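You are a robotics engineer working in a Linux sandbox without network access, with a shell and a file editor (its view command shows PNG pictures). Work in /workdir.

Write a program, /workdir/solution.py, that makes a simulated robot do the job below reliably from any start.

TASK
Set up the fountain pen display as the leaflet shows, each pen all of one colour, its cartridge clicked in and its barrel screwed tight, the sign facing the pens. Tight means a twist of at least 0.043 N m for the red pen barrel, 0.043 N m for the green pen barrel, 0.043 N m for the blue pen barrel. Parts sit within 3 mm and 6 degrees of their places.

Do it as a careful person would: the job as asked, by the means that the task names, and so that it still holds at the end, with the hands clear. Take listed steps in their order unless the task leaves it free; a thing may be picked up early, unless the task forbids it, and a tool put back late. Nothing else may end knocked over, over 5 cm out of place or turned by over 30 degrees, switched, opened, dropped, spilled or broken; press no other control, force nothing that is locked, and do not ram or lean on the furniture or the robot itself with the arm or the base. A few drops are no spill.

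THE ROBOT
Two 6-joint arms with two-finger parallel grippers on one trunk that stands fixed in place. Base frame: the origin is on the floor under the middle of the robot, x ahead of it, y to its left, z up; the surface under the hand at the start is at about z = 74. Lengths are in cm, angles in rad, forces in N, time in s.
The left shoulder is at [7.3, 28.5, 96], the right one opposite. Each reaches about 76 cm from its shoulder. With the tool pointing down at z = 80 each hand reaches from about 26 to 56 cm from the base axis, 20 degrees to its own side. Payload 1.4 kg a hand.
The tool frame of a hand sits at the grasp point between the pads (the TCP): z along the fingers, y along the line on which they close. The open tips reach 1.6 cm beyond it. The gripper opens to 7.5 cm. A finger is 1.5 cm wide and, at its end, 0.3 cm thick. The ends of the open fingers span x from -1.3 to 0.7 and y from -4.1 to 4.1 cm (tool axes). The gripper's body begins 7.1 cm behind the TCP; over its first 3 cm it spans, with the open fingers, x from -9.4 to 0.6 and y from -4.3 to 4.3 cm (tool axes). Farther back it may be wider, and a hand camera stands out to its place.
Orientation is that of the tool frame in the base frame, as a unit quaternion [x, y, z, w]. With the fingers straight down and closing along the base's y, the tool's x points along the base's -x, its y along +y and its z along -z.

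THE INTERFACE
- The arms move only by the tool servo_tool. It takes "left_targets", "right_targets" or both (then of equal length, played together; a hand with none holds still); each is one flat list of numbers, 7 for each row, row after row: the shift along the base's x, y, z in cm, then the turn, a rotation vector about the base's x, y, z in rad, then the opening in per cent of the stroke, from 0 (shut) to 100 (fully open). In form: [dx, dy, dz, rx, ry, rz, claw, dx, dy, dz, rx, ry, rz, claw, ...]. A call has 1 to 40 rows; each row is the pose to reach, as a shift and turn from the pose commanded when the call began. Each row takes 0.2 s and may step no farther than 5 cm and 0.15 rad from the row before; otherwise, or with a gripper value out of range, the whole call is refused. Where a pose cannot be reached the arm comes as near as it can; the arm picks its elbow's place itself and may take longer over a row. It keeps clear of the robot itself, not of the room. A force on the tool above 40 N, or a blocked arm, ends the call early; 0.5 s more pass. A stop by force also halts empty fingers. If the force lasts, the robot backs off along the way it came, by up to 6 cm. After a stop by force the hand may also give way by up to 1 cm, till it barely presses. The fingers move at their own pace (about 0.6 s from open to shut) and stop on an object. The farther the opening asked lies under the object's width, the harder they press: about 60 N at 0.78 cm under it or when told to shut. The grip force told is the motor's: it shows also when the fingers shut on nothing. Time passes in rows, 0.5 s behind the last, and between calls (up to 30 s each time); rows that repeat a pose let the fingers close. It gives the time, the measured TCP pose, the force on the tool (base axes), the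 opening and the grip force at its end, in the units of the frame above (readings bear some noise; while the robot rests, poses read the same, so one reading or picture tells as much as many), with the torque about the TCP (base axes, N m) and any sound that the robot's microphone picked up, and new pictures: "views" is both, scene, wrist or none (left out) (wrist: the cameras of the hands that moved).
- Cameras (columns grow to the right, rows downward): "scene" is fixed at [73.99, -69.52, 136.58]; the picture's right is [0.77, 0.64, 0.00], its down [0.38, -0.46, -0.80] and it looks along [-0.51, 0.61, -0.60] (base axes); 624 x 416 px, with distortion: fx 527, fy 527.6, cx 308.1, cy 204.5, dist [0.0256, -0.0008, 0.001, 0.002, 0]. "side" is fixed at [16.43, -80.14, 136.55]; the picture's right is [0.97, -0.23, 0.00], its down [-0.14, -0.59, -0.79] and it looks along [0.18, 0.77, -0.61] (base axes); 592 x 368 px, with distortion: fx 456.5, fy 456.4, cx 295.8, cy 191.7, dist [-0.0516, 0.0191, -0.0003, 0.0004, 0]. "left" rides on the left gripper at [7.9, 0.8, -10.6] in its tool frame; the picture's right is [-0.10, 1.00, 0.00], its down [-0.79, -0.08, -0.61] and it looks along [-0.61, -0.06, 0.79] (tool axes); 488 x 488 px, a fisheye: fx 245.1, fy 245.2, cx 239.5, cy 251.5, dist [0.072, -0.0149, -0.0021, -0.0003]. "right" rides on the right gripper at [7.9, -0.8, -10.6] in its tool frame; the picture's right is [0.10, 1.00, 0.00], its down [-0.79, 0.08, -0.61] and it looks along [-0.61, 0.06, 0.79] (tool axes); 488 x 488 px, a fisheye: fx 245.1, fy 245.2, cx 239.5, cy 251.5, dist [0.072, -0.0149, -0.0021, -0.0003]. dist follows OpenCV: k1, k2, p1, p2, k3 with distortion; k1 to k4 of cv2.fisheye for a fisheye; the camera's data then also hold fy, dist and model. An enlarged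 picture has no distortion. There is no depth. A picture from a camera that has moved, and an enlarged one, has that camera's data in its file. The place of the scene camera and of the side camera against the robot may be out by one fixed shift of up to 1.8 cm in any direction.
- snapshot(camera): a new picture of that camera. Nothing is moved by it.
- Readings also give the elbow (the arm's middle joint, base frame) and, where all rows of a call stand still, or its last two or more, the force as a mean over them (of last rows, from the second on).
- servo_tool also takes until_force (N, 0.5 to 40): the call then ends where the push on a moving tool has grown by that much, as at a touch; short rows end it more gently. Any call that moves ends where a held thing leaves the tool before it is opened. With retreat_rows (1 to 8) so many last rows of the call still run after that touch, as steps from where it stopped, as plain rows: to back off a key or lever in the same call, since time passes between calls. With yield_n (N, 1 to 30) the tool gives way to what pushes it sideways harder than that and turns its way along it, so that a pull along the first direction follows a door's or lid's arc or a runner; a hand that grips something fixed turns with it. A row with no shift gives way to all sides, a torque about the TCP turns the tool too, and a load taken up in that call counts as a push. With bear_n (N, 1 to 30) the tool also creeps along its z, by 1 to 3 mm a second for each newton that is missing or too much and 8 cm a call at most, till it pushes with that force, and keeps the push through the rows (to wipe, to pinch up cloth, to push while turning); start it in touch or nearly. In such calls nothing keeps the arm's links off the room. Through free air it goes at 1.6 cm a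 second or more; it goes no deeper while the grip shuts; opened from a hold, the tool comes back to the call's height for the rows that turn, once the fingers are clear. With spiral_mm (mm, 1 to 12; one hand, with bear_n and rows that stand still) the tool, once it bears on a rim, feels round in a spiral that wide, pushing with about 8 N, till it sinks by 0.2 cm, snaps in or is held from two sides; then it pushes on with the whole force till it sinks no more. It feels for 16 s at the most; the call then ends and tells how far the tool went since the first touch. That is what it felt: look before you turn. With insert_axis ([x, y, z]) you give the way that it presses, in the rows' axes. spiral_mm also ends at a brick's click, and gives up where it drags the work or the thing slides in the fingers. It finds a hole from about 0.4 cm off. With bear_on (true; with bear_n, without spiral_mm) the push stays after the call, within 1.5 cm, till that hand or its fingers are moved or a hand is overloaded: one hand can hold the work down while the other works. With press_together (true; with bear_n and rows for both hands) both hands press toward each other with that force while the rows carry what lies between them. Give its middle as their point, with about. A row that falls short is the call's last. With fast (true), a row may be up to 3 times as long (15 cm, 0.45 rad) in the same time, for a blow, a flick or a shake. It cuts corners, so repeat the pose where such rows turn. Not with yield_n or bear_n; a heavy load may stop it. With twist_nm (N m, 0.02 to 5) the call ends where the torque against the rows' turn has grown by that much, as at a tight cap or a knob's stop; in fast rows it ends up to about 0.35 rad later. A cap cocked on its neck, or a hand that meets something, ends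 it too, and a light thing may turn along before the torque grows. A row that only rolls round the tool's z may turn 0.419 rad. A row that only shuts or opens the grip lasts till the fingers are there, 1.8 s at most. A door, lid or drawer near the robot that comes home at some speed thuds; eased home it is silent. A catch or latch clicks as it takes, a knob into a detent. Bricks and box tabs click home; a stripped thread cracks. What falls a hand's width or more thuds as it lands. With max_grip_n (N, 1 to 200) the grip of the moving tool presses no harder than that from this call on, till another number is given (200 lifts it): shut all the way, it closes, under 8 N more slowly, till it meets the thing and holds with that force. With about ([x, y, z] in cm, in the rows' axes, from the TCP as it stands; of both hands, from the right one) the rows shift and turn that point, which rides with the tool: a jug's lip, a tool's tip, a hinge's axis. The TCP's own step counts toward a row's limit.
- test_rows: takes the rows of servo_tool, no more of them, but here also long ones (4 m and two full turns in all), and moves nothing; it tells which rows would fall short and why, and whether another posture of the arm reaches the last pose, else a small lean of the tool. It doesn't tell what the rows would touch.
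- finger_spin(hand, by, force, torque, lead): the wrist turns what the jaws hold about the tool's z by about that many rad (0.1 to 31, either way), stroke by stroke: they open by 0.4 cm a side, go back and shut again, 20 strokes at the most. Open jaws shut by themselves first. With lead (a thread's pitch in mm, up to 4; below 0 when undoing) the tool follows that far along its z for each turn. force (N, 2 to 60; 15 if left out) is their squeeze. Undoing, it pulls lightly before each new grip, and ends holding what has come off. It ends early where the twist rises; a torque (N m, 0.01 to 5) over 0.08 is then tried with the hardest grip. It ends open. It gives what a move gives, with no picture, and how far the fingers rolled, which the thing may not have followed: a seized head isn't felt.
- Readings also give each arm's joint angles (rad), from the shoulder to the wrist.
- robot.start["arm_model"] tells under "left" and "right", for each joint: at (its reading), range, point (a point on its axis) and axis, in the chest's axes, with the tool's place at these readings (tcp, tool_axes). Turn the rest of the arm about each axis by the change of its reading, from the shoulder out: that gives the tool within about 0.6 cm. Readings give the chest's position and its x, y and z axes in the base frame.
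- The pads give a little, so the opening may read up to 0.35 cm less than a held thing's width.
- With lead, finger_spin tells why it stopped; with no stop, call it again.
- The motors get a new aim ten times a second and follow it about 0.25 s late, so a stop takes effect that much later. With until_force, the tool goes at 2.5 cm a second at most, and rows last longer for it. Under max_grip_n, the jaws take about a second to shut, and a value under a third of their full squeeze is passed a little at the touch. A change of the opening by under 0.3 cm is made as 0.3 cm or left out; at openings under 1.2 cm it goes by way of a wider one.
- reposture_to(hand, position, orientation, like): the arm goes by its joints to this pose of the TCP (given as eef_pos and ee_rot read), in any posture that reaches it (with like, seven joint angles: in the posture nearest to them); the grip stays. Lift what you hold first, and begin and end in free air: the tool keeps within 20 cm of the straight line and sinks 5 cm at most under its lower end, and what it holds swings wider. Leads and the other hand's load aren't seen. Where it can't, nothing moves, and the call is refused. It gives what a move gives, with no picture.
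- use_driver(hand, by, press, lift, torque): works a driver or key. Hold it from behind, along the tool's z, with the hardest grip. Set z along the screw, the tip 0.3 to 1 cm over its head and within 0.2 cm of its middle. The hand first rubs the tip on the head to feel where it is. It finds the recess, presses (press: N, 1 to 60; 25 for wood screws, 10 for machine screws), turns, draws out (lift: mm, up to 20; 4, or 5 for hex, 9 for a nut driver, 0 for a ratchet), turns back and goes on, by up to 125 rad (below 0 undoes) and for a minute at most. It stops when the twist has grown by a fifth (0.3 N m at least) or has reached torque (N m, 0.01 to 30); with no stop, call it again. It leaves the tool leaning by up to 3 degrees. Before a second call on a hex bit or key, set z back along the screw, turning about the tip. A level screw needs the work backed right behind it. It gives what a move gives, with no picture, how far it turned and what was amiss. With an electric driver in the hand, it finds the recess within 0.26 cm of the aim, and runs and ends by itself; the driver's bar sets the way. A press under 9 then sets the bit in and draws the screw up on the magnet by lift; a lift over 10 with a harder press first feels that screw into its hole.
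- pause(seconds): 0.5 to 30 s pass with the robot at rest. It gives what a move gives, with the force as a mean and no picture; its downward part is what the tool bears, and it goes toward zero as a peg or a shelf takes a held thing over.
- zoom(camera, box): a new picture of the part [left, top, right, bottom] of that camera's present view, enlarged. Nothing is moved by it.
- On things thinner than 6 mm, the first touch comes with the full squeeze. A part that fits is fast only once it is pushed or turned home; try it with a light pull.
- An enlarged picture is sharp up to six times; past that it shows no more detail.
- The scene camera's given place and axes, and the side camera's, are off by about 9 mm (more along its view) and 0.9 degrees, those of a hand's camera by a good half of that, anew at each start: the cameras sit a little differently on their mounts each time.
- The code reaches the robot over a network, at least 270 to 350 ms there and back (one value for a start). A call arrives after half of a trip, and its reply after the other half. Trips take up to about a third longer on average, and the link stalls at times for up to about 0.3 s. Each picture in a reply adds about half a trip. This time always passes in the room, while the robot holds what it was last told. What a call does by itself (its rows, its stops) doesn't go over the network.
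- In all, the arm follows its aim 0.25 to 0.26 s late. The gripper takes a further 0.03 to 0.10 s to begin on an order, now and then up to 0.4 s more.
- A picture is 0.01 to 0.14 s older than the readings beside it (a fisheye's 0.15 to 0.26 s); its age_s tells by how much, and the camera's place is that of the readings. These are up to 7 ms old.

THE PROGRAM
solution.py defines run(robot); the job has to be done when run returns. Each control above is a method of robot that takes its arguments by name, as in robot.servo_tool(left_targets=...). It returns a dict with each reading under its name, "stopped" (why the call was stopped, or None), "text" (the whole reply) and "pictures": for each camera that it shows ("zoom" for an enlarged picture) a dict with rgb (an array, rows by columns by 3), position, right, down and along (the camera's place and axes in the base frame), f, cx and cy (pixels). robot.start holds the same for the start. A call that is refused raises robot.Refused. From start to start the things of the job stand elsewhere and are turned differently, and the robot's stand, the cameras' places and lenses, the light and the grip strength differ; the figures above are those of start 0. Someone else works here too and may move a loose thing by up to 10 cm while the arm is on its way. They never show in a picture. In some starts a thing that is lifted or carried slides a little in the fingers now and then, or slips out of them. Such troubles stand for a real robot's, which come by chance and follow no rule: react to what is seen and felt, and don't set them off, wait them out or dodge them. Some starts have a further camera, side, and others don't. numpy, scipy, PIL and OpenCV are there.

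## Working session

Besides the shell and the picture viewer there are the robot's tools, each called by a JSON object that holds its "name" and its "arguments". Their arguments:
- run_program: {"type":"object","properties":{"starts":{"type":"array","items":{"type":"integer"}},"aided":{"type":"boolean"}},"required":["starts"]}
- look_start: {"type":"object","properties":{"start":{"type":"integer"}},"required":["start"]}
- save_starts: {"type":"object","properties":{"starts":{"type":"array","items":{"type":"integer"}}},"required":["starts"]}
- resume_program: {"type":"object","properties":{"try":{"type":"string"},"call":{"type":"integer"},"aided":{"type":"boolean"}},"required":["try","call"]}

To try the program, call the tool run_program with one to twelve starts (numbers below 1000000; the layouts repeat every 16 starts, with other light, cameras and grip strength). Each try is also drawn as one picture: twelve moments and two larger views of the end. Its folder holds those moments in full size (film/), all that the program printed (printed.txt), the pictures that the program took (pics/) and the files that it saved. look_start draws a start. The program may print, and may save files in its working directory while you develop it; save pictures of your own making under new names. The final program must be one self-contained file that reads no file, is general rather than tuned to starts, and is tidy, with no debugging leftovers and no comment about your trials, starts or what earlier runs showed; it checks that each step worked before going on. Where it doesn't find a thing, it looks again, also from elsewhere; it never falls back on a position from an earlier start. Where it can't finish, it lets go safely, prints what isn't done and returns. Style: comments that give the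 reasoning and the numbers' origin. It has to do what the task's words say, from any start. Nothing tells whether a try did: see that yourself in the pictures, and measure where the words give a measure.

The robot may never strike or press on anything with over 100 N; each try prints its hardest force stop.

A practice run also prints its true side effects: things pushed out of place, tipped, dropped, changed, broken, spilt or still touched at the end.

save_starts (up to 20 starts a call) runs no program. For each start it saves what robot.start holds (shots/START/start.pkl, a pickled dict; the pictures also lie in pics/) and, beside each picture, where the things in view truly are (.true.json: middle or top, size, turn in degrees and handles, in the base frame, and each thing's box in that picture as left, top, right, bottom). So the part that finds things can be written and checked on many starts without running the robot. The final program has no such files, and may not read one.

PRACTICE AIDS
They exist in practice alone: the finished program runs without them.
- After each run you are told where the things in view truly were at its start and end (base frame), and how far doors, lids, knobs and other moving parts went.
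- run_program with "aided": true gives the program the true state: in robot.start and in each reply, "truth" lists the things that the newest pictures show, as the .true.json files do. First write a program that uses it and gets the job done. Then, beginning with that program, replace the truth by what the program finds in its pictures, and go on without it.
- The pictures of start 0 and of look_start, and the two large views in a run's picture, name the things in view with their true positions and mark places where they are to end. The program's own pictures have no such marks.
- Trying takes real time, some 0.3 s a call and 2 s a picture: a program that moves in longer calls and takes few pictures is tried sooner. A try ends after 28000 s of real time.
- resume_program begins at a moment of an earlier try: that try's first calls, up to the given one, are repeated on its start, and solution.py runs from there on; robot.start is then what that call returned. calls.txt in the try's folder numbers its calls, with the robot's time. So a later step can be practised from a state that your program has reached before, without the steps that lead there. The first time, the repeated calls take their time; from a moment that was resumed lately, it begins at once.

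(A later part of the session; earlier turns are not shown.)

```bash
cd /workdir && cat src/70_plan.py src/75_look.py
```

```text
# ----------------------------------------------------------------------------------------------
# Planning: which poses are free, and how to get from one to another.
# ----------------------------------------------------------------------------------------------

TABLE_TOP = [(HERE, (5, -90, 60), (110, 90, TABLE))]
# The robot's deck, post and shoulders, as large as its own guard takes them to be.
TRUNK = [(HERE, (-20, -45, 77), (16.8, 45, 87)), (HERE, (-6, -5, 87), (5, 5, 150)),
         (HERE, (0, 23, 87), (13, 37, 100)), (HERE, (0, -37, 87), (13, -23, 100))]
UPPER_ARM = len(LIMBS[1])
ALL_LIMBS = sum(map(len, LIMBS.values()))


def ball_gaps(a, a_radii, b, b_radii):
    """The least gap between two sets of balls, or between stacks of such sets."""
    a, b = (np.asarray(p - (40, 0, 90), np.float32) for p in (a, b))
    square = (a * a).sum(-1)[..., :, None] + (b * b).sum(-1)[..., None, :] - 2 * a @ np.swapaxes(b, -1, -2)
    return (np.sqrt(np.maximum(square, 0)) - np.float32(a_radii[:, None] + b_radii)).min(axis=(-1, -2))


def load_balls(thing, T):
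    """Balls that fill a thing held at T in the tool frame."""
    balls = np.vstack([fill(low, high, max(1.3, np.subtract(high, low).min() / 2.1)) for _, low, high in thing.boxes])
    return np.c_[apply(T, balls[:, :3]), balls[:, 3]]


class Planner:
    def __init__(self, world):
        self.world, self.random, self.unexplored = world, np.random.default_rng(0), []
        self.failures = []  # (arm, tool pose) of tries that went wrong

    def obstacles(self, ignore=(), table=TABLE_TOP):
        things = self.world.known([*ignore, *(arm.held for arm in self.world.arms)])
        return Boxes(table + TRUNK + self.unexplored + [box for thing in things for box in thing.placed_boxes()])

    def load(self, arm):
        return None if arm.held is None else load_balls(arm.held, arm.held.node.value)

    def clearance(self, arm, angles, gap, boxes, load=None, alone=False):
        """How far the arm stays from the boxes, from itself and from the other arm, for each posture."""
        centres, radii = arm.balls(angles, gap, load)
        room = (boxes.distance(centres[:, :-UPPER_ARM]) - radii[:-UPPER_ARM]).min(axis=1)
        # The camera and what the hand holds can swing against the arm's own long links.
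        own = ball_gaps(centres[:, :-ALL_LIMBS - 7], radii[:-ALL_LIMBS - 7], centres[:, -UPPER_ARM - 2:], radii[-UPPER_ARM - 2:])
        own = np.minimum(own, ball_gaps(centres[:, -ALL_LIMBS - 5:-ALL_LIMBS - 4], radii[-ALL_LIMBS - 5:-ALL_LIMBS - 4],
                                        centres[:, -ALL_LIMBS + 2:], radii[-ALL_LIMBS + 2:]))
        room = np.minimum(room, own + 1.0)
        if not alone:
            other = self.world.other(arm)
            room = np.minimum(room, ball_gaps(centres, radii, *other.balls(other.angles(), other.gap, self.load(other))))
        return room

    def rate(self, arm, poses, gap, lift, touched, load=None):
        """A cost for working at each tool pose, coming down on it from `lift` above; infinite where
        the arm cannot. It is meant to come close to the table and to the things in `touched`."""
        stations = [arm.solve(shift(z=height) @ poses) for height in np.linspace(0, lift, 2 + int(lift / 3))]
        room = np.minimum(stations[0][1], np.min([room for _, room in stations[1:]], axis=0) + 0.02)
        cost, ok = np.full(len(poses), np.inf), room > 0.02
        if ok.any():
            centres, radii = arm.balls(stations[0][0][ok], gap)
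            close = Boxes(TABLE_TOP + [box for thing in touched[1:] for box in thing.placed_boxes()])
            ok[ok] = (close.distance(centres) - radii).min(axis=1) > 0
        if ok.any():
            boxes = self.obstacles(touched, [])
            clear = np.min([self.clearance(arm, angles[ok], gap, boxes, load, True) for angles, _ in stations], axis=0)
            cost[ok] = np.where(clear > 0, np.maximum(0.2 - room[ok], 0) * 8 + np.maximum(1 - clear, 0) ** 2 * 2, np.inf)
        for T in [T for failed, T in self.failures if failed is arm]:
            unlike = np.square((poses - T)[:, :3] / (0.5, 0.5, 0.5, 4)).sum(axis=(1, 2))
            cost += 1.2 * np.exp(-unlike)
        return cost

    def picks(self, arm, part):
        """The ways to pick a part up, as (cost, grip, opening to come with), best first."""
        grips, found = part.pick_grips(), {}
        touched = [part] + ([] if part.parent is None else [part.parent])
        # Where a wall is near, the fingers come with less to spare, at the risk of brushing the part.
        for (spare, risk), span in itertools.product(((1.5, 0), (0.9, 0.6), (0.5, 1.6)), {grip.span for grip in grips}):
            some = [grip for grip in grips if grip.span == span and found.get(grip, (np.inf,))[0] > grip.cost + risk + 0.3]
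            if some:
                poses = np.array([self.open_pose(part, grip, span + spare) for grip in some])
                for grip, cost in zip(some, self.rate(arm, poses, span + spare, 5, touched)):
                    if cost + grip.cost + risk < found.get(grip, (np.inf,))[0]:
                        found[grip] = (cost + grip.cost + risk, grip, span + spare)
        return sorted(found.values(), key=lambda pick: pick[0])

    @staticmethod
    def open_pose(part, grip, opening):
        """The tool's pose for a grip while the fingers are still open: one may rest on the table."""
        T = part.grip_frame() @ grip.entry
        return shift(z=max(0, TABLE + 0.05 + lowest_tip(T, opening, -EZ))) @ T

    def bases(self, part):
        """The part, and what it stands on and in once it is in place."""
        inside = [self.world.cartridges[part.colour]] if isinstance(part, Barrel) else []
        return [part, part.base, self.world.stand] + inside

    def placings(self, arm, part):
        """For each kind of grip with which the arm can set a part in place, the cost of that."""
        best = {}
        for width in {grip.width for grip in part.grips}:
            grips = [grip for grip in part.grips if grip.width == width]
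            poses = part.seats()[0] @ np.array([grip.T for grip in grips])
            for grip, cost in zip(grips, self.rate(arm, poses, width + 1, part.clear + 2.5, self.bases(part))):
                if cost + grip.cost < best.get(grip.kind, np.inf):
                    best[grip.kind] = cost + grip.cost
        return best

    def best_seat(self, arm, part):
        """Which of its like seats the held part can best be set in, or None."""
        poses = part.seats() @ inv(part.node.value)
        cost = self.rate(arm, poses, arm.gap + 1, part.clear + 2.5, self.bases(part), self.load(arm))
        cost += 0.3 * np.square(arm.solve(poses)[0][:, 4:] * (2, 1)).sum(axis=1)
        return int(cost.argmin()) if np.isfinite(cost.min()) else None

    def arc(self, barrel, axis):
        """The widest arc through which a hand can turn a barrel about an upright axis, or None:
        (arm, grip, heading to start from, heading to end at)."""
        arcs = []
        for arm, grip in itertools.product(self.world.arms, barrel.turning_grips):
            away = apply(inv(axis), arm.chain.base[:3, 3])
            headings = math.atan2(-away[1], -away[0]) + np.arange(-150, 151, 5) * DEG
            costs = self.rate(arm, axis @ spin(2, headings) @ grip.T, grip.width + 1.4, 5, self.bases(barrel))
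            for first, count in itertools.product(range(len(costs)), range(4, 31)):
                some = costs[first:first + count + 1]
                if len(some) > count:
                    arcs.append((30 / count + some.max() + 0.5 * grip.cost, arm, grip, headings[first + count], headings[first]))
        cost, *best = min(arcs, key=lambda arc: arc[0])
        return best if np.isfinite(cost) else None

    def meetings(self, held, gap, part, placings):
        """The grips, with their costs, by which a part held at `held` in one hand can be taken by
        the other, and then set in place."""
        own, found = hand_balls(gap + 0.8), []
        for grip in part.grips:
            beside = held @ grip.T
            # The robot's own guard keeps hands apart that point nearly the same way.
            if grip.kind in placings and (beside[2, 2] < math.cos(80 * DEG) or norm(beside[:3, 3]) > 8):
                balls = hand_balls(grip.width + 1.2)
                way = np.array([beside @ shift(z=-back) for back in (0, 2, 5)])
                clear = ball_gaps(apply(way, balls[:, :3]), balls[:, 3], own[:, :3], own[:, 3]).min()
                if clear > 0.2:
                    found.append((placings[grip.kind] + 2 * max(1.2 - clear, 0) + max(beside[2, 2] + 0.1, 0), grip))
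        return sorted(found, key=lambda meeting: meeting[0])

    def fetching(self, part):
        """The best way to get a part into a hand that can set it in place, or None:
        (cost, arm, grip, opening, whether it has to be passed to the other hand)."""
        plans, placings = [], {arm: self.placings(arm, part) for arm in self.world.arms}
        for arm in self.world.arms:
            picks = self.picks(arm, part)
            plans += [(cost + placings[arm][grip.kind] - grip.cost / 2, arm, grip, opening, False)
                      for cost, grip, opening in picks if grip.kind in placings[arm]]
            for cost, grip, opening in picks:
                if cost + 2 > min([plan[0] for plan in plans], default=np.inf):
                    break
                meetings = self.meetings(inv(grip.T), grip.width, part, placings[self.world.other(arm)])
                if meetings:
                    plans.append((cost + 2 + meetings[0][0], arm, grip, opening, True))
        return min(plans, key=lambda plan: plan[0], default=None)

    def handovers(self, giver, held, gap, meetings):
        """Where the hands can meet: yields the giver's angles and the taker's grip, best first."""
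        taker, meetings = self.world.other(giver), meetings[:60]
        beside = np.array([held @ grip.T for _, grip in meetings])
        x, y, z, heading, tilt, roll = grid((30, 37, 44), (-10, 0, 10), (82, 88, 94), np.arange(-90, 91, 22.5) * DEG,
                                            np.arange(-15, 91, 15) * DEG, np.arange(-90, 91, 30) * DEG)
        poses = placed(aimed(heading + np.arctan2(y - giver.chain.base[1, 3], x - 6), tilt) @ spin(2, roll), np.c_[x, y, z])
        angles, room = giver.solve(poses)
        poses, angles, room = (v[room > 0.12] for v in (poses, angles, room))
        boxes, options = self.obstacles(), []
        # Should the part fall, it is to fall only a little way, and on bare table.
        below = self.obstacles(table=[]).distance(poses[:, :3, 3] * (1, 1, 0) + (0, 0, TABLE + 1))
        given = np.maximum(0.3 - room, 0) * 4 + 0.05 * (poses[:, 2, 3] - 82) + 0.08 * np.maximum(6 - below, 0)
        for k, (cost, _) in enumerate(meetings):
            room = np.minimum(taker.solve(poses @ beside[k])[1], taker.solve(poses @ beside[k] @ shift(z=-6))[1])
            total = np.where(room > 0.1, cost + given + np.maximum(0.3 - room, 0) * 4, np.inf)
            options += [(total[n], n, k) for n in np.argsort(total)[:150] if np.isfinite(total[n])]
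        options.sort()
        for first in range(0, len(options), 60):
            _, n, k = (np.array(v) for v in zip(*options[first:first + 60]))
            back = giver.solve(poses[n] @ shift(z=-4))[0]
            ok = np.minimum(*(self.clearance(giver, q, gap + 1.5, boxes, None, True) for q in (angles[n], back))) > 1.5
            mine, radii = giver.balls(angles[n], gap)
            for distance in (0, 6):
                q = taker.solve(poses[n] @ beside[k] @ shift(z=-distance))[0]
                theirs = taker.balls(q, 3.0)[0]
                ok &= self.clearance(taker, q, 3.0, boxes, None, True) > 1.5
                ok &= ball_gaps(mine[:, -ALL_LIMBS:], radii[-ALL_LIMBS:], theirs, radii) > 2.5
                ok &= ball_gaps(theirs[:, -ALL_LIMBS:], radii[-ALL_LIMBS:], mine, radii) > 2.5
            for a, b in zip(n[ok], k[ok]):
                yield angles[a], meetings[b][1]

    def route(self, arm, goal, ignore=()):
        """Postures between which the joints can sweep freely, ending at the goal."""
        boxes, load, start = self.obstacles(ignore), self.load(arm), arm.angles()
        gap = max(arm.gap, arm.opening)
        ends = self.clearance(arm, np.array([start, goal]), gap, boxes, load)
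        tips = arm.links().fk(np.array([start, goal]))
        stops = [start, goal]
        for T, way in itertools.product(tips, ((0, 0, 4), (0, 0, 9))):
            for back in (0, 4, 9):
                angles, room = arm.solve(shift(*way) @ T @ shift(z=-back))
                stops += [angles] if room > 0 else []
        for margin, extra in ((2.0, 25), (1.2, 90), (0.5, 200)):
            spots = self.random.uniform((24, -45, 86), (52, 45, 106), (8 * extra, 3))
            angles, room = arm.solve(placed(aimed(*self.random.uniform((-2.6, -0.2), (2.6, 0.9), (8 * extra, 2)).T), spots))
            nodes = np.vstack([stops, angles[room > 0.05][:extra]])
            nodes = np.vstack([nodes[:2], nodes[2:][self.clearance(arm, nodes[2:], gap, boxes, load) > margin]])

            def free(a, b):
                path = np.linspace(a, b, 3 + int(np.abs(b - a) @ (50, 40, 35, 25, 20, 10) / 1.6))
                # Close to its ends a route need be no freer than they are.
                away = np.linalg.norm(arm.links().fk(path)[:, None, :3, 3] - tips[:, :3, 3], axis=2)
                need = np.minimum(margin, (ends - 0.1 + 0.15 * away).min(axis=1))
                return bool(np.all(self.clearance(arm, path, gap, boxes, load) >= need))

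            length = np.abs(nodes[:, None] - nodes) @ (3, 2, 2, 1, 1, 0.6) + 0.3
            checked = set()
            for _ in range(4 * extra):
                before = dijkstra(length, indices=1, return_predecessors=True)[1]
                if before[0] < 0:
                    break
                way = [0]
                while way[-1] != 1:
                    way.append(before[way[-1]])
                for a, b in zip(way, way[1:]):
                    if (a, b) not in checked and not free(nodes[a], nodes[b]):
                        length[a, b] = length[b, a] = np.inf
                        break
                    checked.add((a, b))
                else:
                    return nodes[way]
        raise Trouble(f"no free way for the {arm.name} arm")

    def viewpoint(self, arm, point, ignore=(), distance=22, unlike=(), lowest=0, steep=False):
        """Angles from which the hand's camera sees a point, or None.

        The view should be near, steep, and from another side than the directions in `unlike`.
        """
        heading, tilt, far, slant = grid(np.arange(-170, 171, 20) * DEG, np.arange(-15, 61, 15) * DEG,
                                         distance * np.array([1, 1.3, 1.7, 2.2]), (-0.35, 0.05))
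        R = aimed(heading, tilt)
        # The point is to lie ahead of the fingertips in the picture, where no part of the hand is.
        ray = unit(np.c_[slant, np.zeros(len(slant)), np.ones(len(slant))])
        poses = placed(R, point - np.einsum("nij,nj->ni", R[:, :3, :3], arm.mount.value[:3, 3] + far[:, None] * ray))
        angles, room = arm.solve(poses)
        sight = np.einsum("nij,nj->ni", R[:, :3, :3], ray)
        cost = far / distance + slant + 0.12 * np.abs(angles - arm.angles()).sum(axis=1)
        cost += 6 * (sight[:, 2] + 1) if steep else 2 * np.maximum(sight[:, 2] + 0.8, 0)
        for direction in unlike:
            cost += 6 * np.maximum(sight @ direction - 0.7, 0)
        boxes = self.obstacles()
        hiding = Boxes(TRUNK + [box for thing in self.world.known(ignore) for box in thing.placed_boxes()])
        order = [k for k in np.argsort(cost) if room[k] > 0.03 and poses[k, 2, 3] > lowest and sight[k, 2] < -0.35][:120]
        if order:
            for k, clear in zip(order, self.clearance(arm, angles[order], arm.gap, boxes, self.load(arm))):
                if clear > 2 and not hiding.hide(point[None], point - far[k] * sight[k], 0.2)[0]:
                    return angles[k]
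        return None


# ----------------------------------------------------------------------------------------------
# Getting about and finding things.
# ----------------------------------------------------------------------------------------------


class Lookout:
    def __init__(self, robot):
        self.world = World(robot)
        self.planner, self.colours_known = Planner(self.world), False

    def travel(self, arm, angles, ignore=()):
        stops = self.planner.route(arm, angles, ignore)
        arm.follow(np.vstack([arm.sweep(a, b) for a, b in zip(stops, stops[1:])]))

    def park(self, arm):
        """Out to its own side, where it hides little and is out of the other arm's way."""
        side = np.sign(arm.chain.base[1, 3])
        angles = arm.solve(placed(aimed(0.9 * side, 0), (23, 50 * side, 99)))[0]
        if np.abs(angles - arm.angles()).max() > 0.15:
            self.travel(arm, angles)

    def nearest_arms(self, point):
        return sorted(self.world.arms, key=lambda arm: norm(arm.chain.base[:3, 3] - point))

    def go_and_see(self, arm, point, **options):
        """Point the hand's camera at a place. False if the arm cannot."""
        self.park(self.world.other(arm))
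        angles = self.planner.viewpoint(arm, point, **options)
        if angles is not None:
            self.travel(arm, angles)
        return angles is not None

    def look(self, eye, things, points=None, margin=1.0):
        """Take an enlarged picture and learn from it. Tells for each thing whether it was seen."""
        world = self.world
        view = world.picture(eye, things[-1].corners() if points is None else points, margin)
        if eye in world.arms:
            world.see_fingers(eye, view)
        for block in (world.stand, world.nib_holder, world.barrel_holder):
            if block.known and block not in things:
                world.observe(eye, view, block, 0.8, widen=False)
        return [world.observe(eye, view, thing) for thing in things]

    def spot(self, eye, view, thing):
        """Search a whole picture for a thing, and make sure of it in an enlarged one."""
        for x, y, yaw, _ in self.world.candidates(eye, view, thing, 2):
            T = thing.resting(x, y, yaw)
            corners = np.vstack([apply(T @ local, box_corners(low, high)) for local, low, high in thing.boxes])
            if self.world.locate(eye, self.world.picture(eye, corners, 3.0), thing, thing.sure):
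                return True
        return False

    def find(self, things):
        """Find things anywhere on the table: from the fixed cameras, then with the hands'."""
        world, missing = self.world, list(things)
        last = [thing.middle() for thing in things if thing.known]
        for thing in things:
            thing.known = False

        def search(eye):
            view = world.picture(eye)
            for thing in list(missing):
                if self.spot(eye, view, thing):
                    missing.remove(thing)
                    self.furnish(thing)
            return not missing

        for arm in world.arms:
            self.park(arm)
        if any(search(eye) for eye in world.fixed):
            return
        # What they cannot see lies behind something, so the hands look down from all over.
        places = [(x, y, TABLE) for x in (58, 36) for y in (24, 42, 6, -12, -30, -45)]
        places.sort(key=lambda place: min([norm(place - point) for point in last], default=0))
        for place in map(np.array, places):
            arm = self.nearest_arms(place)[0]
            if self.go_and_see(arm, place, distance=24, lowest=90, steep=True) and search(arm):
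                return
        raise Trouble("cannot find the " + ", the ".join(thing.name for thing in missing))

    def furnish(self, holder):
        """What stands in a holder is known as soon as the holder is."""
        world = self.world
        if holder is world.nib_holder and not world.sign.known:
            world.put(world.sign, holder, holder.SIGN, variances(0.05, 0.05, 0.03, 0.03, 0.005, 0.005))
        if holder is world.barrel_holder and not world.barrels["red"].known:
            self.set_out(world.barrels, COLOURS)
            self.set_out(world.cartridges, COLOURS)

    def set_out(self, parts, order):
        holder = self.world.barrel_holder
        for colour, x in zip(order, holder.PLACES):
            part = parts[colour]
            self.world.put(part, holder, shift(x, *part.in_holder), variances(0.03, 0.03, 0.02, 0.012, 0.012, 0.1))

    def read_colours(self, eye):
        """Which colour stands where in the barrel holder. False if the picture leaves a doubt."""
        world, holder = self.world, self.world.barrel_holder
        view = world.picture(eye, np.vstack([holder.corners(), holder.middle() + 9 * EZ]))
        if not world.observe(eye, view, holder):
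            return False
        for parts in (world.barrels, world.cartridges):
            rod, votes = parts["red"], []
            for x in holder.PLACES:
                points = np.add((x, *rod.in_holder), np.outer(np.linspace(0.35, 0.7, 8) * rod.length, EZ))
                shades = view.shades(view.pixels(apply(inv(eye.camera()) @ holder.pose(), points)), world.table_colour[eye])
                votes.append({colour: int(np.sum(shades == SHADES.index(colour))) for colour in COLOURS})
            tally = sorted((sum(vote[colour] for vote, colour in zip(votes, order)), order)
                           for order in itertools.permutations(COLOURS))
            if tally[-1][0] < tally[-2][0] + 5:
                return False
            self.set_out(parts, tally[-1][1])
        return True

    def recognise(self, eye, view, block):
        """Learn from a known block how a camera stands, however far out that is."""
        return self.world.observe(eye, view, block, 0.85, widen=False) or self.world.locate(eye, view, block, 0.8, anew=False)

    def calibrate(self, arm):
        """The joints read some degrees wrong. Views of the blocks from four sides tell by how much."""
        world, sides = self.world, []
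        holders = sorted((world.nib_holder, world.barrel_holder), key=lambda h: norm(h.middle() - arm.chain.base[:3, 3]))
        for turn in range(8):
            target = holders[0] if turn in (1, 2, 5) else world.stand
            if not self.go_and_see(arm, target.middle(), ignore=[target], distance=26 + 2 * turn % 6, unlike=sides, lowest=93):
                continue
            view = world.picture(arm)
            world.see_fingers(arm, view)
            if self.recognise(arm, view, target):
                for block in (world.stand, *holders):
                    if block is not target:
                        world.observe(arm, view, block, 0.85, widen=False)
                self.look(arm, [target])
                if target is world.barrel_holder and not self.colours_known:
                    self.colours_known = self.read_colours(arm)
                sides.append(unit(target.middle() - arm.camera()[:3, 3]))
            if len(sides) == 4:
                return
        if not sides:
            raise Trouble(f"the {arm.name} hand's camera does not find the stand")

    def survey(self):
        world = self.world
        for arm in world.arms:
            world.see_fingers(arm, arm.lens)
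        # Till all is found, the hands keep above the tallest part and short of the leaflet.
        self.planner.unexplored = [(HERE, (14, -70, TABLE), (90, 70, 85)), (HERE, (60, -70, TABLE), (90, 70, 101))]
        self.find([world.stand, world.barrel_holder, world.nib_holder, world.leaflet])
        self.planner.unexplored.pop()
        for eye in world.fixed:
            self.recognise(eye, world.picture(eye, world.stand.corners(), 5), world.stand)
        self.colours_known = any(self.read_colours(eye) for eye in world.fixed)
        for arm in world.arms:
            self.calibrate(arm)
        for arm in self.nearest_arms(world.barrel_holder.middle()) * 2:
            if not self.colours_known and self.go_and_see(arm, world.barrel_holder.middle(), ignore=world.things):
                self.colours_known = self.read_colours(arm)
        if not self.colours_known:
            raise Trouble("cannot tell the colours in the barrel holder")
        self.find([world.bottle, *world.nibs.values()])
        self.planner.unexplored = []
```

```bash
cd /workdir && cat src/80_skills.py src/85_job.py; cat dev/hooks.py dev/cp.py dev/m1.py build.sh
```

```text
# ----------------------------------------------------------------------------------------------
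# Picking parts up, passing them from hand to hand, and setting them in place.
# ----------------------------------------------------------------------------------------------


class Hands(Lookout):
    def close_in(self, arm, goal, back, look, within):
        """Bring the tool to goal(), which shifts as look() improves the belief."""
        for _ in range(4):
            arm.come_down(goal(), back)
            look()
            miss = goal()[:3, 3] - arm.pose()[:3, 3]
            along = miss @ unit(back)
            if norm(miss - along * unit(back)) < within and abs(along) < 0.3:
                return

    def insist_on(self, arm, part, wide=False):
        """Look at a part with the hand's camera, first with the block that it stands in if `wide`.
        It must not be missing."""
        block = [part.parent] if wide and isinstance(part.parent, Thing) else []
        if self.look(arm, block + [part], margin=7.0 if block else 2.0)[-1] is False:
            raise Trouble(f"the {part.name} is not where it was")

    def shut_on(self, arm, part, width, force):
        """Grip a part, and take it to lie between the pads."""
        arm.grip(0, force)
        if not width - 0.4 < arm.gap < width + 0.3:
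            raise Trouble(f"the {arm.name} hand shut to {arm.gap:.2f} cm on the {part.name}")
        T = inv(arm.pose()) @ part.pose()
        pad = np.array([0, 0, TIP - 0.5])
        T = shift(*pad) @ pose(swing(T[:3, :3] @ part.face(T[1, :3], width), EY)) @ shift(*-pad) @ T
        T[1, 3] = 0
        arm.held = part
        self.world.put(part, arm, T, part.play(0.12) + variances(0, 0, 0, 0, 0, 0.1))

    def let_go(self, arm, spare=1.4):
        arm.held = None
        arm.grip(arm.gap + spare)

    def reach_for(self, arm, part, grip, opening):
        """Bring the open fingers down round a part. Returns how far up they are free of it again."""
        def goal(height):
            return shift(z=height) @ self.planner.open_pose(part, grip, opening)

        self.park(self.world.other(arm))
        arm.opening = opening
        over = part.corners()[:, 2].max() + 0.4 + lowest_tip(goal(0), opening, -EZ)
        self.travel(arm, arm.solve(goal(over + 3.5))[0])
        self.insist_on(arm, part, wide=True)
        self.close_in(arm, lambda: goal(over), 1.6 * EZ, lambda: self.insist_on(arm, part), (opening - grip.span) / 6)
        if part.lies():
            # The table sets the depth: the fingertips rest on it with about a newton.
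            arm.move(shift(z=-0.4) @ part.grip_frame() @ grip.entry, 0.4, free=False)
        else:
            arm.move(goal(0), 0.5)
        return over

    def pick(self, arm, part, grip, opening):
        """Pick a part up from where it rests."""
        over = self.reach_for(arm, part, grip, opening)
        self.shut_on(arm, part, grip.width, part.squeeze)
        arm.move(shift(z=over + 2.5) @ arm.pose(), 0.5)
        self.check_hold(arm)

    def rise(self, arm, part):
        """Take the open fingers up off a part."""
        arm.move(shift(z=part.corners()[:, 2].max() + 1.5 + lowest_tip(arm.pose(), arm.gap, -EZ)) @ arm.pose(), 0.5)

    def check_hold(self, arm):
        """See how a part lies in the hand, as it may have slid."""
        part = arm.held
        if arm.gap < 0.15:
            raise Trouble(f"the {part.name} has slipped out of the hand")
        self.world.belief.loosen(part.node, part.play(0.05))
        self.insist_on(arm, part)

    def hand_over(self, giver, part):
        taker = self.world.other(giver)
        meetings = self.planner.meetings(part.node.value, giver.gap, part, self.planner.placings(taker, part))
        self.park(taker)
        for angles, grip in itertools.islice(self.planner.handovers(giver, part.node.value, giver.gap, meetings), 0, 200, 40):
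            def goal(back):
                return part.pose() @ grip.T @ shift(z=-back)

            self.travel(giver, angles)
            self.check_hold(giver)
            taker.opening = grip.width + 1.4
            if taker.can_reach([goal(6), goal(3), goal(-0.5)]):
                break
        else:
            raise Trouble(f"the hands find no place to pass the {part.name}")
        over = 0.4 + lowest_tip(inv(part.pose()) @ goal(0) @ shift(z=0), 0, -EZ) + part.boxes[-1][2][2]
        self.travel(taker, taker.solve(goal(over + 4))[0])
        self.insist_on(taker, part)
        self.close_in(taker, lambda: goal(over), -1.6 * goal(0)[:3, 2], lambda: self.insist_on(taker, part), 0.15)
        self.close_in(taker, lambda: goal(0), -(over + 0.6) * goal(0)[:3, 2], lambda: self.insist_on(taker, part), 0.12)
        self.shut_on(taker, part, grip.width, part.squeeze)
        self.let_go(giver, 1.0)
        giver.move(giver.pose() @ shift(z=-5), 0.5)
        self.check_hold(taker)

    def fetch(self, part):
        """Get a part into a hand that can set it in place. Returns that arm."""
        plan = self.planner.fetching(part)
        if plan is None:
            raise Trouble(f"no hand can get at the {part.name}")
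        _, arm, grip, opening, passed = plan
        self.pick(arm, part, grip, opening)
        if not passed:
            return arm
        self.hand_over(arm, part)
        return self.world.other(arm)

    def sight(self, arm, part, wide):
        """See a held part and its seat together."""
        world = self.world
        things = [world.stand] + [thing for thing in self.planner.bases(part)[1:] if thing is not world.stand] + [part]
        points = np.vstack([part.corners(), apply(part.seats()[0], part.entry * EZ)])
        seen = self.look(arm, things, points, 6.0 if wide else 2.0)
        if seen[0] is False or seen[-1] is False:
            raise Trouble(f"the {part.name if seen[0] else 'stand'} is not where it was")
        if wide:
            for eye in world.fixed:
                self.look(eye, things, points, 4.0)

    def set_in(self, arm, part):
        """Lower a held part into its seat, as far as it goes lightly."""
        self.park(self.world.other(arm))
        turned = self.planner.best_seat(arm, part)
        if turned is None:
            raise Trouble(f"the {arm.name} hand cannot set the {part.name} in place")

        def seat():
            return part.seats()[turned]

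        self.travel(arm, arm.solve(shift(z=part.clear + 2.5) @ seat() @ inv(part.node.value))[0])
        self.check_hold(arm)
        self.sight(arm, part, True)
        if not (self.peck_in if part.leans is None else self.slide_in)(arm, part, seat):
            raise Trouble(f"the {part.name} does not go into its place")

    def peck_in(self, arm, part, seat):
        """A rod's chamfer catches from about a millimetre off. It is tried there, then round about."""
        def goal(height, aside=(0, 0)):
            return shift(*aside, height) @ seat() @ inv(part.node.value)

        def off():
            return part.pose()[:3, 3] - seat()[:3, 3] + part.close_fit * (part.pose()[:3, 2] - EZ)

        self.close_in(arm, lambda: goal(part.clear + 0.5), 1.5 * EZ, lambda: self.sight(arm, part, True), 0.12)
        if part.clear > part.entry:
            self.close_in(arm, lambda: goal(part.entry + 0.4), 1.3 * EZ, lambda: self.sight(arm, part, False), 0.08)
        misses, dip = [], 0.3
        for _ in range(12):
            # Held up by the rim, a tilted hand slides off sideways, so it is aimed only just under it.
            arm.come_down(goal(part.entry - dip, next_try(misses)), (dip + 1.2) * EZ, free=False)
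            misses.append(off()[:2])
            arm.press([1, 2, 3, 3], part.pose()[:3, 3])
            if off()[2] < part.entry - 0.38:
                return True
            self.world.belief.loosen(part.node, part.play(0.03))
            self.world.touch(part, part.entry)
            self.sight(arm, part, False)
            dip = 0.1
        return False

    def slide_in(self, arm, part, seat):
        """A square part has half a millimetre of play and no chamfer. So it leans, dips one corner
        well inside the hole, slides that against the two walls, and is stood up along them."""
        def goal(way, height, inset, leans):
            corner = np.r_[way * part.boxes[0][2][:2], 0]
            lean = spin(2, way[0] * way[1] * leans[2]) @ spin(0, -way[1] * leans[0]) @ spin(1, way[0] * leans[1])
            return seat() @ shift(*corner + np.r_[-way * inset, height]) @ lean @ shift(*-corner) @ inv(part.node.value)

        def cost(way):
            T = goal(way, part.entry - 0.5, part.inset, part.leans)
            return self.planner.rate(arm, T[None], arm.gap, 2, self.planner.bases(part), self.planner.load(arm))[0]

        ways = sorted(map(np.array, itertools.product((-1, 1), repeat=2)), key=cost)
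        for way in ([way for way in ways if cost(way) <= cost(ways[0]) + 1.5] * 4)[:4]:
            def hover():
                return goal(way, part.entry + 0.5, part.inset, part.leans)

            self.close_in(arm, hover, 1.5 * EZ, lambda: self.sight(arm, part, True), 0.12)
            arm.come_down(goal(way, part.entry - 0.25, part.inset, part.leans), 1.4 * EZ, free=False)
            # Each stage: rows, depth, what is left of the inset (x, y) and of the leans, force (x, y, down).
            stages = np.array([(0, 0.25, 1, 1, 1, 1, 1, 0, 0, 0), (3, 0.3, 1, 1, 1, 1, 1, 0, 0, 1.5),
                               (7, 0.5, 1, 0, 1, 1, 0, 0, 2.5, 1.5), (6, 0.6, 0, 0, 0.6, 1, 0, 3, 2, 1.5),
                               (7, part.entry, 0, 0, 0.2, 0, 0, 2, 1, 3), (5, part.entry, 0, 0, 0, 0, 0, 0, 0, 4)])
            rows = np.cumsum(stages[:, 0])
            steps = np.column_stack([np.interp(np.arange(1, rows[-1] + 1), rows, column) for column in stages.T[1:]])
            arm.push_along(np.array([goal(way, part.entry - s[0], s[1:3] * part.inset, s[3:6] * part.leans) for s in steps]),
                           steps[:, 6:] * np.r_[way, -1] @ seat()[:3, :3].T, seat()[:3, 3])
            arm.press([3, 1, 0], seat()[:3, 3])
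            self.world.belief.loosen(part.node, part.play(0.15))
            self.sight(arm, part, True)
            if apply(inv(seat()) @ part.pose(), rectangle(0, 0, 0, *part.boxes[0][2][:2]))[:, 2].max() < 0.5:
                return True
            arm.move(shift(z=part.entry + 1) @ arm.pose(), 0.4)
            self.check_hold(arm)
        return False

    def push_home(self, arm, part):
        """Press a part down in its seat: a cartridge ever harder till it snaps in (at 5 to 25 N)."""
        point, home, force = part.pose()[:3, 3], True, 5
        if isinstance(part, Cartridge):
            for force in np.arange(5, 31, 2.5):
                arm.press([force - 1, force], point)
                home = arm.heard()
                if home:
                    break
        else:
            arm.press([3, 4, force, force], point)
        arm.press(np.r_[np.arange(force, 0, -3.0), 0, 0], point)
        return home

    def screw(self, barrel):
        """Screw a barrel tight in strokes about its axis, as few places let a hand stand upright."""
        nib = barrel.base

        def axis():
            return nib.seats()[0] @ barrel.seat @ shift(z=-barrel.THREAD / 2)

        def sweep(a, b, step):
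            part = np.linspace(0, 1, 4 + int(abs(b - a) / (step * DEG)))[1:]
            return axis() @ spin(2, a + (b - a) * (0.5 * part + 0.25 * (1 - np.cos(math.pi * part)))) @ grip.T

        def stroke(push):
            arm.push_along(sweep(first, last, 5), -push * EZ, axis()[:3, 3])
            self.world.picture(arm)  # a picture comes with exact readings of the joints
            return arm.twist(axis()[:3, 3])

        arc = self.planner.arc(barrel, axis())
        if arc is None:
            raise Trouble(f"no hand can turn the {barrel.name}")
        arm, grip, first, last = arc
        self.world.put(barrel, nib, inv(nib.pose()) @ axis(), barrel.play(0.1))
        self.reach_for(arm, barrel, Grip(spin(2, first) @ grip.T, grip.width, 0, True), grip.width + 1.4)
        # The pads slip on the barrel at about 0.1 N m under 15 N: over twice what is asked for, and
        # half of what wrenches the nib round in its socket.
        idle, squeeze, felt, turned = stroke(0), 15, 0, 0.0
        while turned < 6 * 2 * math.pi:
            arm.follow(arm.solve(sweep(last, first, 6))[0])
            arm.grip(0, squeeze)
            if abs(arm.gap - grip.width) > 0.3:
                raise Trouble(f"the {barrel.name} is not between the fingers")
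            twist = stroke(2) - idle
            log('twist %.3f idle %.3f turned %.0f told %s' % (twist, idle, turned / DEG, arm.reply[arm.name + '_torque'][2]))
            turned += first - last
            felt = felt + 1 if twist > 0.065 else 0
            if felt == 2:
                # Turning back takes the strain off and leaves the nib in the middle of its play.
                arm.push_along(sweep(last, last + 12 * DEG, 3), np.zeros(3), axis()[:3, 3])
            arm.grip(grip.width + 1.4)
            if felt == 2:
                break
            if turned > 3.3 * 2 * math.pi and not felt:
                squeeze = min(squeeze + 2, 25)
        self.rise(arm, barrel)
        if felt < 2:
            raise Trouble(f"the {barrel.name} does not get tight")
        return arm


def next_try(misses):
    """Where to come down next: at the likeliest place for the hole, given where it was not."""
    places = np.column_stack(grid(*[np.arange(-0.3, 0.31, 0.02)] * 2))
    chance = np.exp(-0.5 * np.square(places / 0.09).sum(axis=1))
    for miss in misses:
        chance *= 1 - 0.9 * np.exp(-0.5 * np.square((places - miss) / 0.055).sum(axis=1))
    return places[chance.argmax()]


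# ----------------------------------------------------------------------------------------------
# The job, in the leaflet's order: nib units, cartridges, barrels, then the sign and the ink.
# ----------------------------------------------------------------------------------------------


class Job(Hands):
    def __init__(self, robot):
        super().__init__(robot)
        self.done = []

    def inspect(self, arm, part):
        """See that a part sits in its place."""
        self.world.belief.loosen(part.node, part.play(0.12))
        self.sight(arm, part, True)
        off = min((gap_between(seat, part.pose()) for seat in part.seats()), key=norm)
        log('OFF', part.name, off[:3], off[3:] / DEG)

    def install(self, part):
        world = self.world
        arm = self.fetch(part)
        self.set_in(arm, part)
        home = self.push_home(arm, part)
        world.attach(part, part.base)
        self.let_go(arm)
        self.rise(arm, part)
        self.inspect(arm, part)
        if not home:
            raise Trouble(f"the {part.name} does not click in")
        if isinstance(part, Barrel):
            self.inspect(self.screw(part), part)

    def parts(self):
        """The far pens come first, so that no hand has to reach over a finished one."""
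        world = self.world
        colours = sorted(COLOURS, key=lambda colour: -min(
            norm(world.nibs[colour].seats()[0][:3, 3] - arm.chain.base[:3, 3]) for arm in world.arms))
        return [parts[colour] for parts in (world.nibs, world.cartridges, world.barrels)
                for colour in colours] + [world.sign, world.bottle]


# ======================= development hooks (not in the final program) =======================
import os, pickle, sys, time, traceback
np.set_printoptions(precision=2, suppress=True, linewidth=200)
exec(open('/workdir/dev/draw.py').read())
class DEV: calls=0; t=0.0; depth=0; n=0; job=None; f=None; view=None; items=[]; notes=[]; pics=0; robot=None
def log(*a):
    if DEV.f is None: DEV.f=open('log.txt','w'); os.makedirs('ov',exist_ok=True)
    print('%4d %4.0f'%(DEV.calls,DEV.t),' '*DEV.depth,*a,file=DEV.f,flush=True)
def nm(x):
    if hasattr(x,'name'): return x.name
    if isinstance(x,Grip):
        return 'grip(tilt %.0f w %.2f span %.2f c %.1f)'%(math.degrees(math.atan2(-x.T[2,0],-x.T[2,2])),x.width,x.span,x.cost)
    if isinstance(x,(list,tuple)): return '['+','.join(nm(y) for y in x)+']'
    if isinstance(x,float): return '%.2f'%x
    if isinstance(x,np.ndarray): return str(x) if x.size<8 else 'arr'
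    return '' if callable(x) else str(x)
class Spy:
    def __init__(s,r): s.__dict__['r']=r
    def __getattr__(s,k):
        f=getattr(s.r,k)
        if k in('start','Refused'): return f
        def call(**kw):
            DEV.calls+=1; r=f(**kw); DEV.t=r.get('time_s',DEV.t)
            if k in('zoom','snapshot'): DEV.pics+=1
            odd=[l for l in r['text'].split('\n') if any(w in l.lower() for w in('sound','click','thud','crack','short','heard','left the'))]
            if r.get('stopped') or odd: log('!!',k,r.get('stopped'),' / '.join(odd)[:300])
            return r
        return call
    def __reduce__(s): return (int,())
def traced(cls,*names):
    for n in names:
        def mk(f,n):
            def g(self,*a,**k):
                log('>',n,*[nm(x) for x in a]); DEV.depth+=1
                try: return f(self,*a,**k)
                finally: DEV.depth-=1
            return g
        if hasattr(cls,n): setattr(cls,n,mk(getattr(cls,n),n))
def flush_view():
    if DEV.view is not None:
        v,name=DEV.view
        cv2.imwrite('ov/%s.jpg'%name,draw(v,DEV.items,1.0,0.6,name+'\n'+'\n'.join(DEV.notes))[...,::-1])
    DEV.view,DEV.items,DEV.notes=None,[],[]
_pic=World.picture
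def picture(self,eye,*a,**k):
    flush_view(); v=_pic(self,eye,*a,**k); v.tag='%04d_%s'%(DEV.calls,eye.name); DEV.view=(v,v.tag); return v
World.picture=picture
def note(view,th,fit,col,what):
    if DEV.view and DEV.view[0] is view and fit.seen:
        DEV.items.append((th.outline,fit.T,col)); DEV.notes.append('%s %s %.2f/%d'%(what,th.name,fit.agree,fit.seen))
_fit,_learn,_search,_obs=World.fit,World.learn,World.search,World.observe
def fit(self,eye,view,th,*a,**k):
    f=_fit(self,eye,view,th,*a,**k); f.view=view; DEV.last=f if not k else DEV.last; return f
def search(self,eye,view,th,least):
    f=_search(self,eye,view,th,least)
    if f is None: log('  search',eye.name,th.name,'none')
    else: f.view=view
    return f
def learn(self,eye,th,f):
    if len(f.rows)==1: log('  %s roll %.1f'%(eye.name,f.rest[0]*0.02/DEG)); return _learn(self,eye,th,f)
    rd,nd=lambda: inv(eye.camera())@th.pose(),eye.camera_nodes()+th.nodes()
    su=self.belief.surprise(rd,nd,f); T0=rd(); _learn(self,eye,th,f); T1=rd(); d=gap_between(T0,T1)
    note(f.view,th,Fit(T1,agree=f.agree,seen=f.seen),(0,255,255),'')
    log('  %s sees %s %.2f/%d su %.1f d %s r %s'%(eye.name,th.name,f.agree,f.seen,su,10*(T1-T0)[:3,3].round(2),(d[3:]/DEG).round(1)))
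    with open('fits.pkl','ab') as o: pickle.dump((getattr(f.view,'tag',None),th.name,T1,f.agree,eye.camera(),th.parent and th.parent.name),o)
def observe(self,eye,view,th,*a,**k):
    r=_obs(self,eye,view,th,*a,**k)
    if r is False: note(view,th,DEV.last,(255,0,0),'NO'); log('  %s MISSES %s %.2f/%d'%(eye.name,th.name,DEV.last.agree,DEV.last.seen))
    return r
World.fit,World.learn,World.search,World.observe=fit,learn,search,observe
_follow,_grip=Arm.follow,Arm.grip
def follow(self,path,*a,**k):
    _follow(self,path,*a,**k); T=self.pose()
    log('  %s %d rows at %s miss mm %s q %s'%(self.name,len(path),T[:3,3].round(1),(10*(T-self.links().fk(path[-1]))[:3,3]).round(1),np.round(1e3*(self.angles()-path[-1])).astype(int)))
def grip(self,*a,**k):
    _grip(self,*a,**k); log('  %s grip %s -> gap %.2f force %.1f'%(self.name,a,self.gap,self.reply[self.name+'_grasp_force']))
Arm.follow,Arm.grip=follow,grip
for cls in (Lookout,Hands,globals().get('Job')):
    if cls: traced(cls,*[n for n,f in vars(cls).items() if callable(f) and n[0]!='_' and n not in
        ('look','nearest_arms','park','travel','furnish','set_out','insist_on','spot') and not isinstance(f,staticmethod)])
def report(job):
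    w=job.world
    for th in w.known():
        T=th.pose(); log('  =',th.name,apply(T,(0,0,getattr(th,'length',0)/2)).round(2),'yaw %.1f'%(yaw_of(T)/DEG if not(isinstance(th,Rod) and th.lies()) else math.atan2(-T[1,2],-T[0,2])/DEG-90),'lean %.1f'%(lean_of(T)/DEG),th.parent and th.parent.name)
    for a in w.arms: log('  =',a.name,'offsets',a.offset.value/DEG,'sd',np.sqrt(np.diag(w.belief.P)[a.offset.at])/DEG,'foot',gap_between(a.chain.base,a.foot.value)*(1,1,1,1e3,1e3,1e3))
def save(job,name):
    for e in job.world.arms+job.world.fixed: e.lens._blurred={}
    for a in job.world.arms: a.reply={k:v for k,v in a.reply.items() if k!='pictures'}
    pickle.dump((job,DEV.calls),open('cp_%s.pkl'%name,'wb')); log('CHECKPOINT',name,DEV.calls)
def load(path,robot):
    job,DEV.calls=pickle.load(open(path,'rb')); job.world.robot=robot
    for a in job.world.arms: a.robot=robot
    return job
class _M: pass
_m=_M(); _m.__dict__=globals(); sys.modules['sol']=_m
for _c in list(globals().values()):
    if isinstance(_c,type) and _c.__module__==Thing.__module__ and _c is not Thing: _c.__module__='sol'
Thing.__module__='sol'
def run(robot):
    t0=time.process_time()
    try: main(Spy(robot))
    except Exception as e:
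        log(traceback.format_exc()); print('EXC',repr(e)[:200])
    flush_view()
    if DEV.job: report(DEV.job)
    print('calls',DEV.calls,'pics',DEV.pics,'t %.0f'%DEV.t,'cpu %.0f'%(time.process_time()-t0))
# load a checkpoint offline: exec this, then job=cp(path)
import types,sys,pickle,glob,os,time,json
_s=types.ModuleType('sol'); sys.modules['sol']=_s; _s.__dict__['__name__']='sol'
for f in sorted(glob.glob('/workdir/src/[0-8]*.py')): exec(compile(open(f).read(),f,'exec'),_s.__dict__)
exec(open('/workdir/dev/draw.py').read(),_s.__dict__)
globals().update({k:v for k,v in _s.__dict__.items() if not k.startswith('__')})
np.set_printoptions(precision=2,suppress=True,linewidth=170)
def cp(path): return pickle.load(open(path,'rb'))[0]
def loadpic(f):
    p={k:(np.array(v) if isinstance(v,list) else v) for k,v in json.load(open(f[:-4]+'.json')).items()}
    p['rgb']=cv2.imread(f)[...,::-1].copy(); return p
def fits(run):
    out=[]
    with open(run+'/fits.pkl','rb') as f:
        while True:
            try: out.append(pickle.load(f))
            except EOFError: return out
def pics(run):
    """tag -> file, by order"""
    tags=sorted(os.path.basename(f)[:-4] for f in glob.glob(run+'/ov/*.jpg')); fs=sorted(glob.glob(run+'/pics/*.png'))
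    return dict(zip(tags,fs[len(fs)-len(tags):]))
def main(robot):
    job=DEV.job=Job(robot); job.survey(); report(job); save(job,'0')
    for k,part in enumerate(job.parts()):
        job.install(part); save(job,'%d'%(k+1))
    for a in job.world.arms: job.park(a)
#!/bin/bash
# ./build.sh            -> final program;  ./build.sh dev/m1.py -> with hooks and that main
cd /workdir; cat src/*.py > solution.py
[ -n "$1" ] && cat dev/hooks.py $1 >> solution.py
python -c "import ast;ast.parse(open('solution.py').read())" && wc -l solution.py
```

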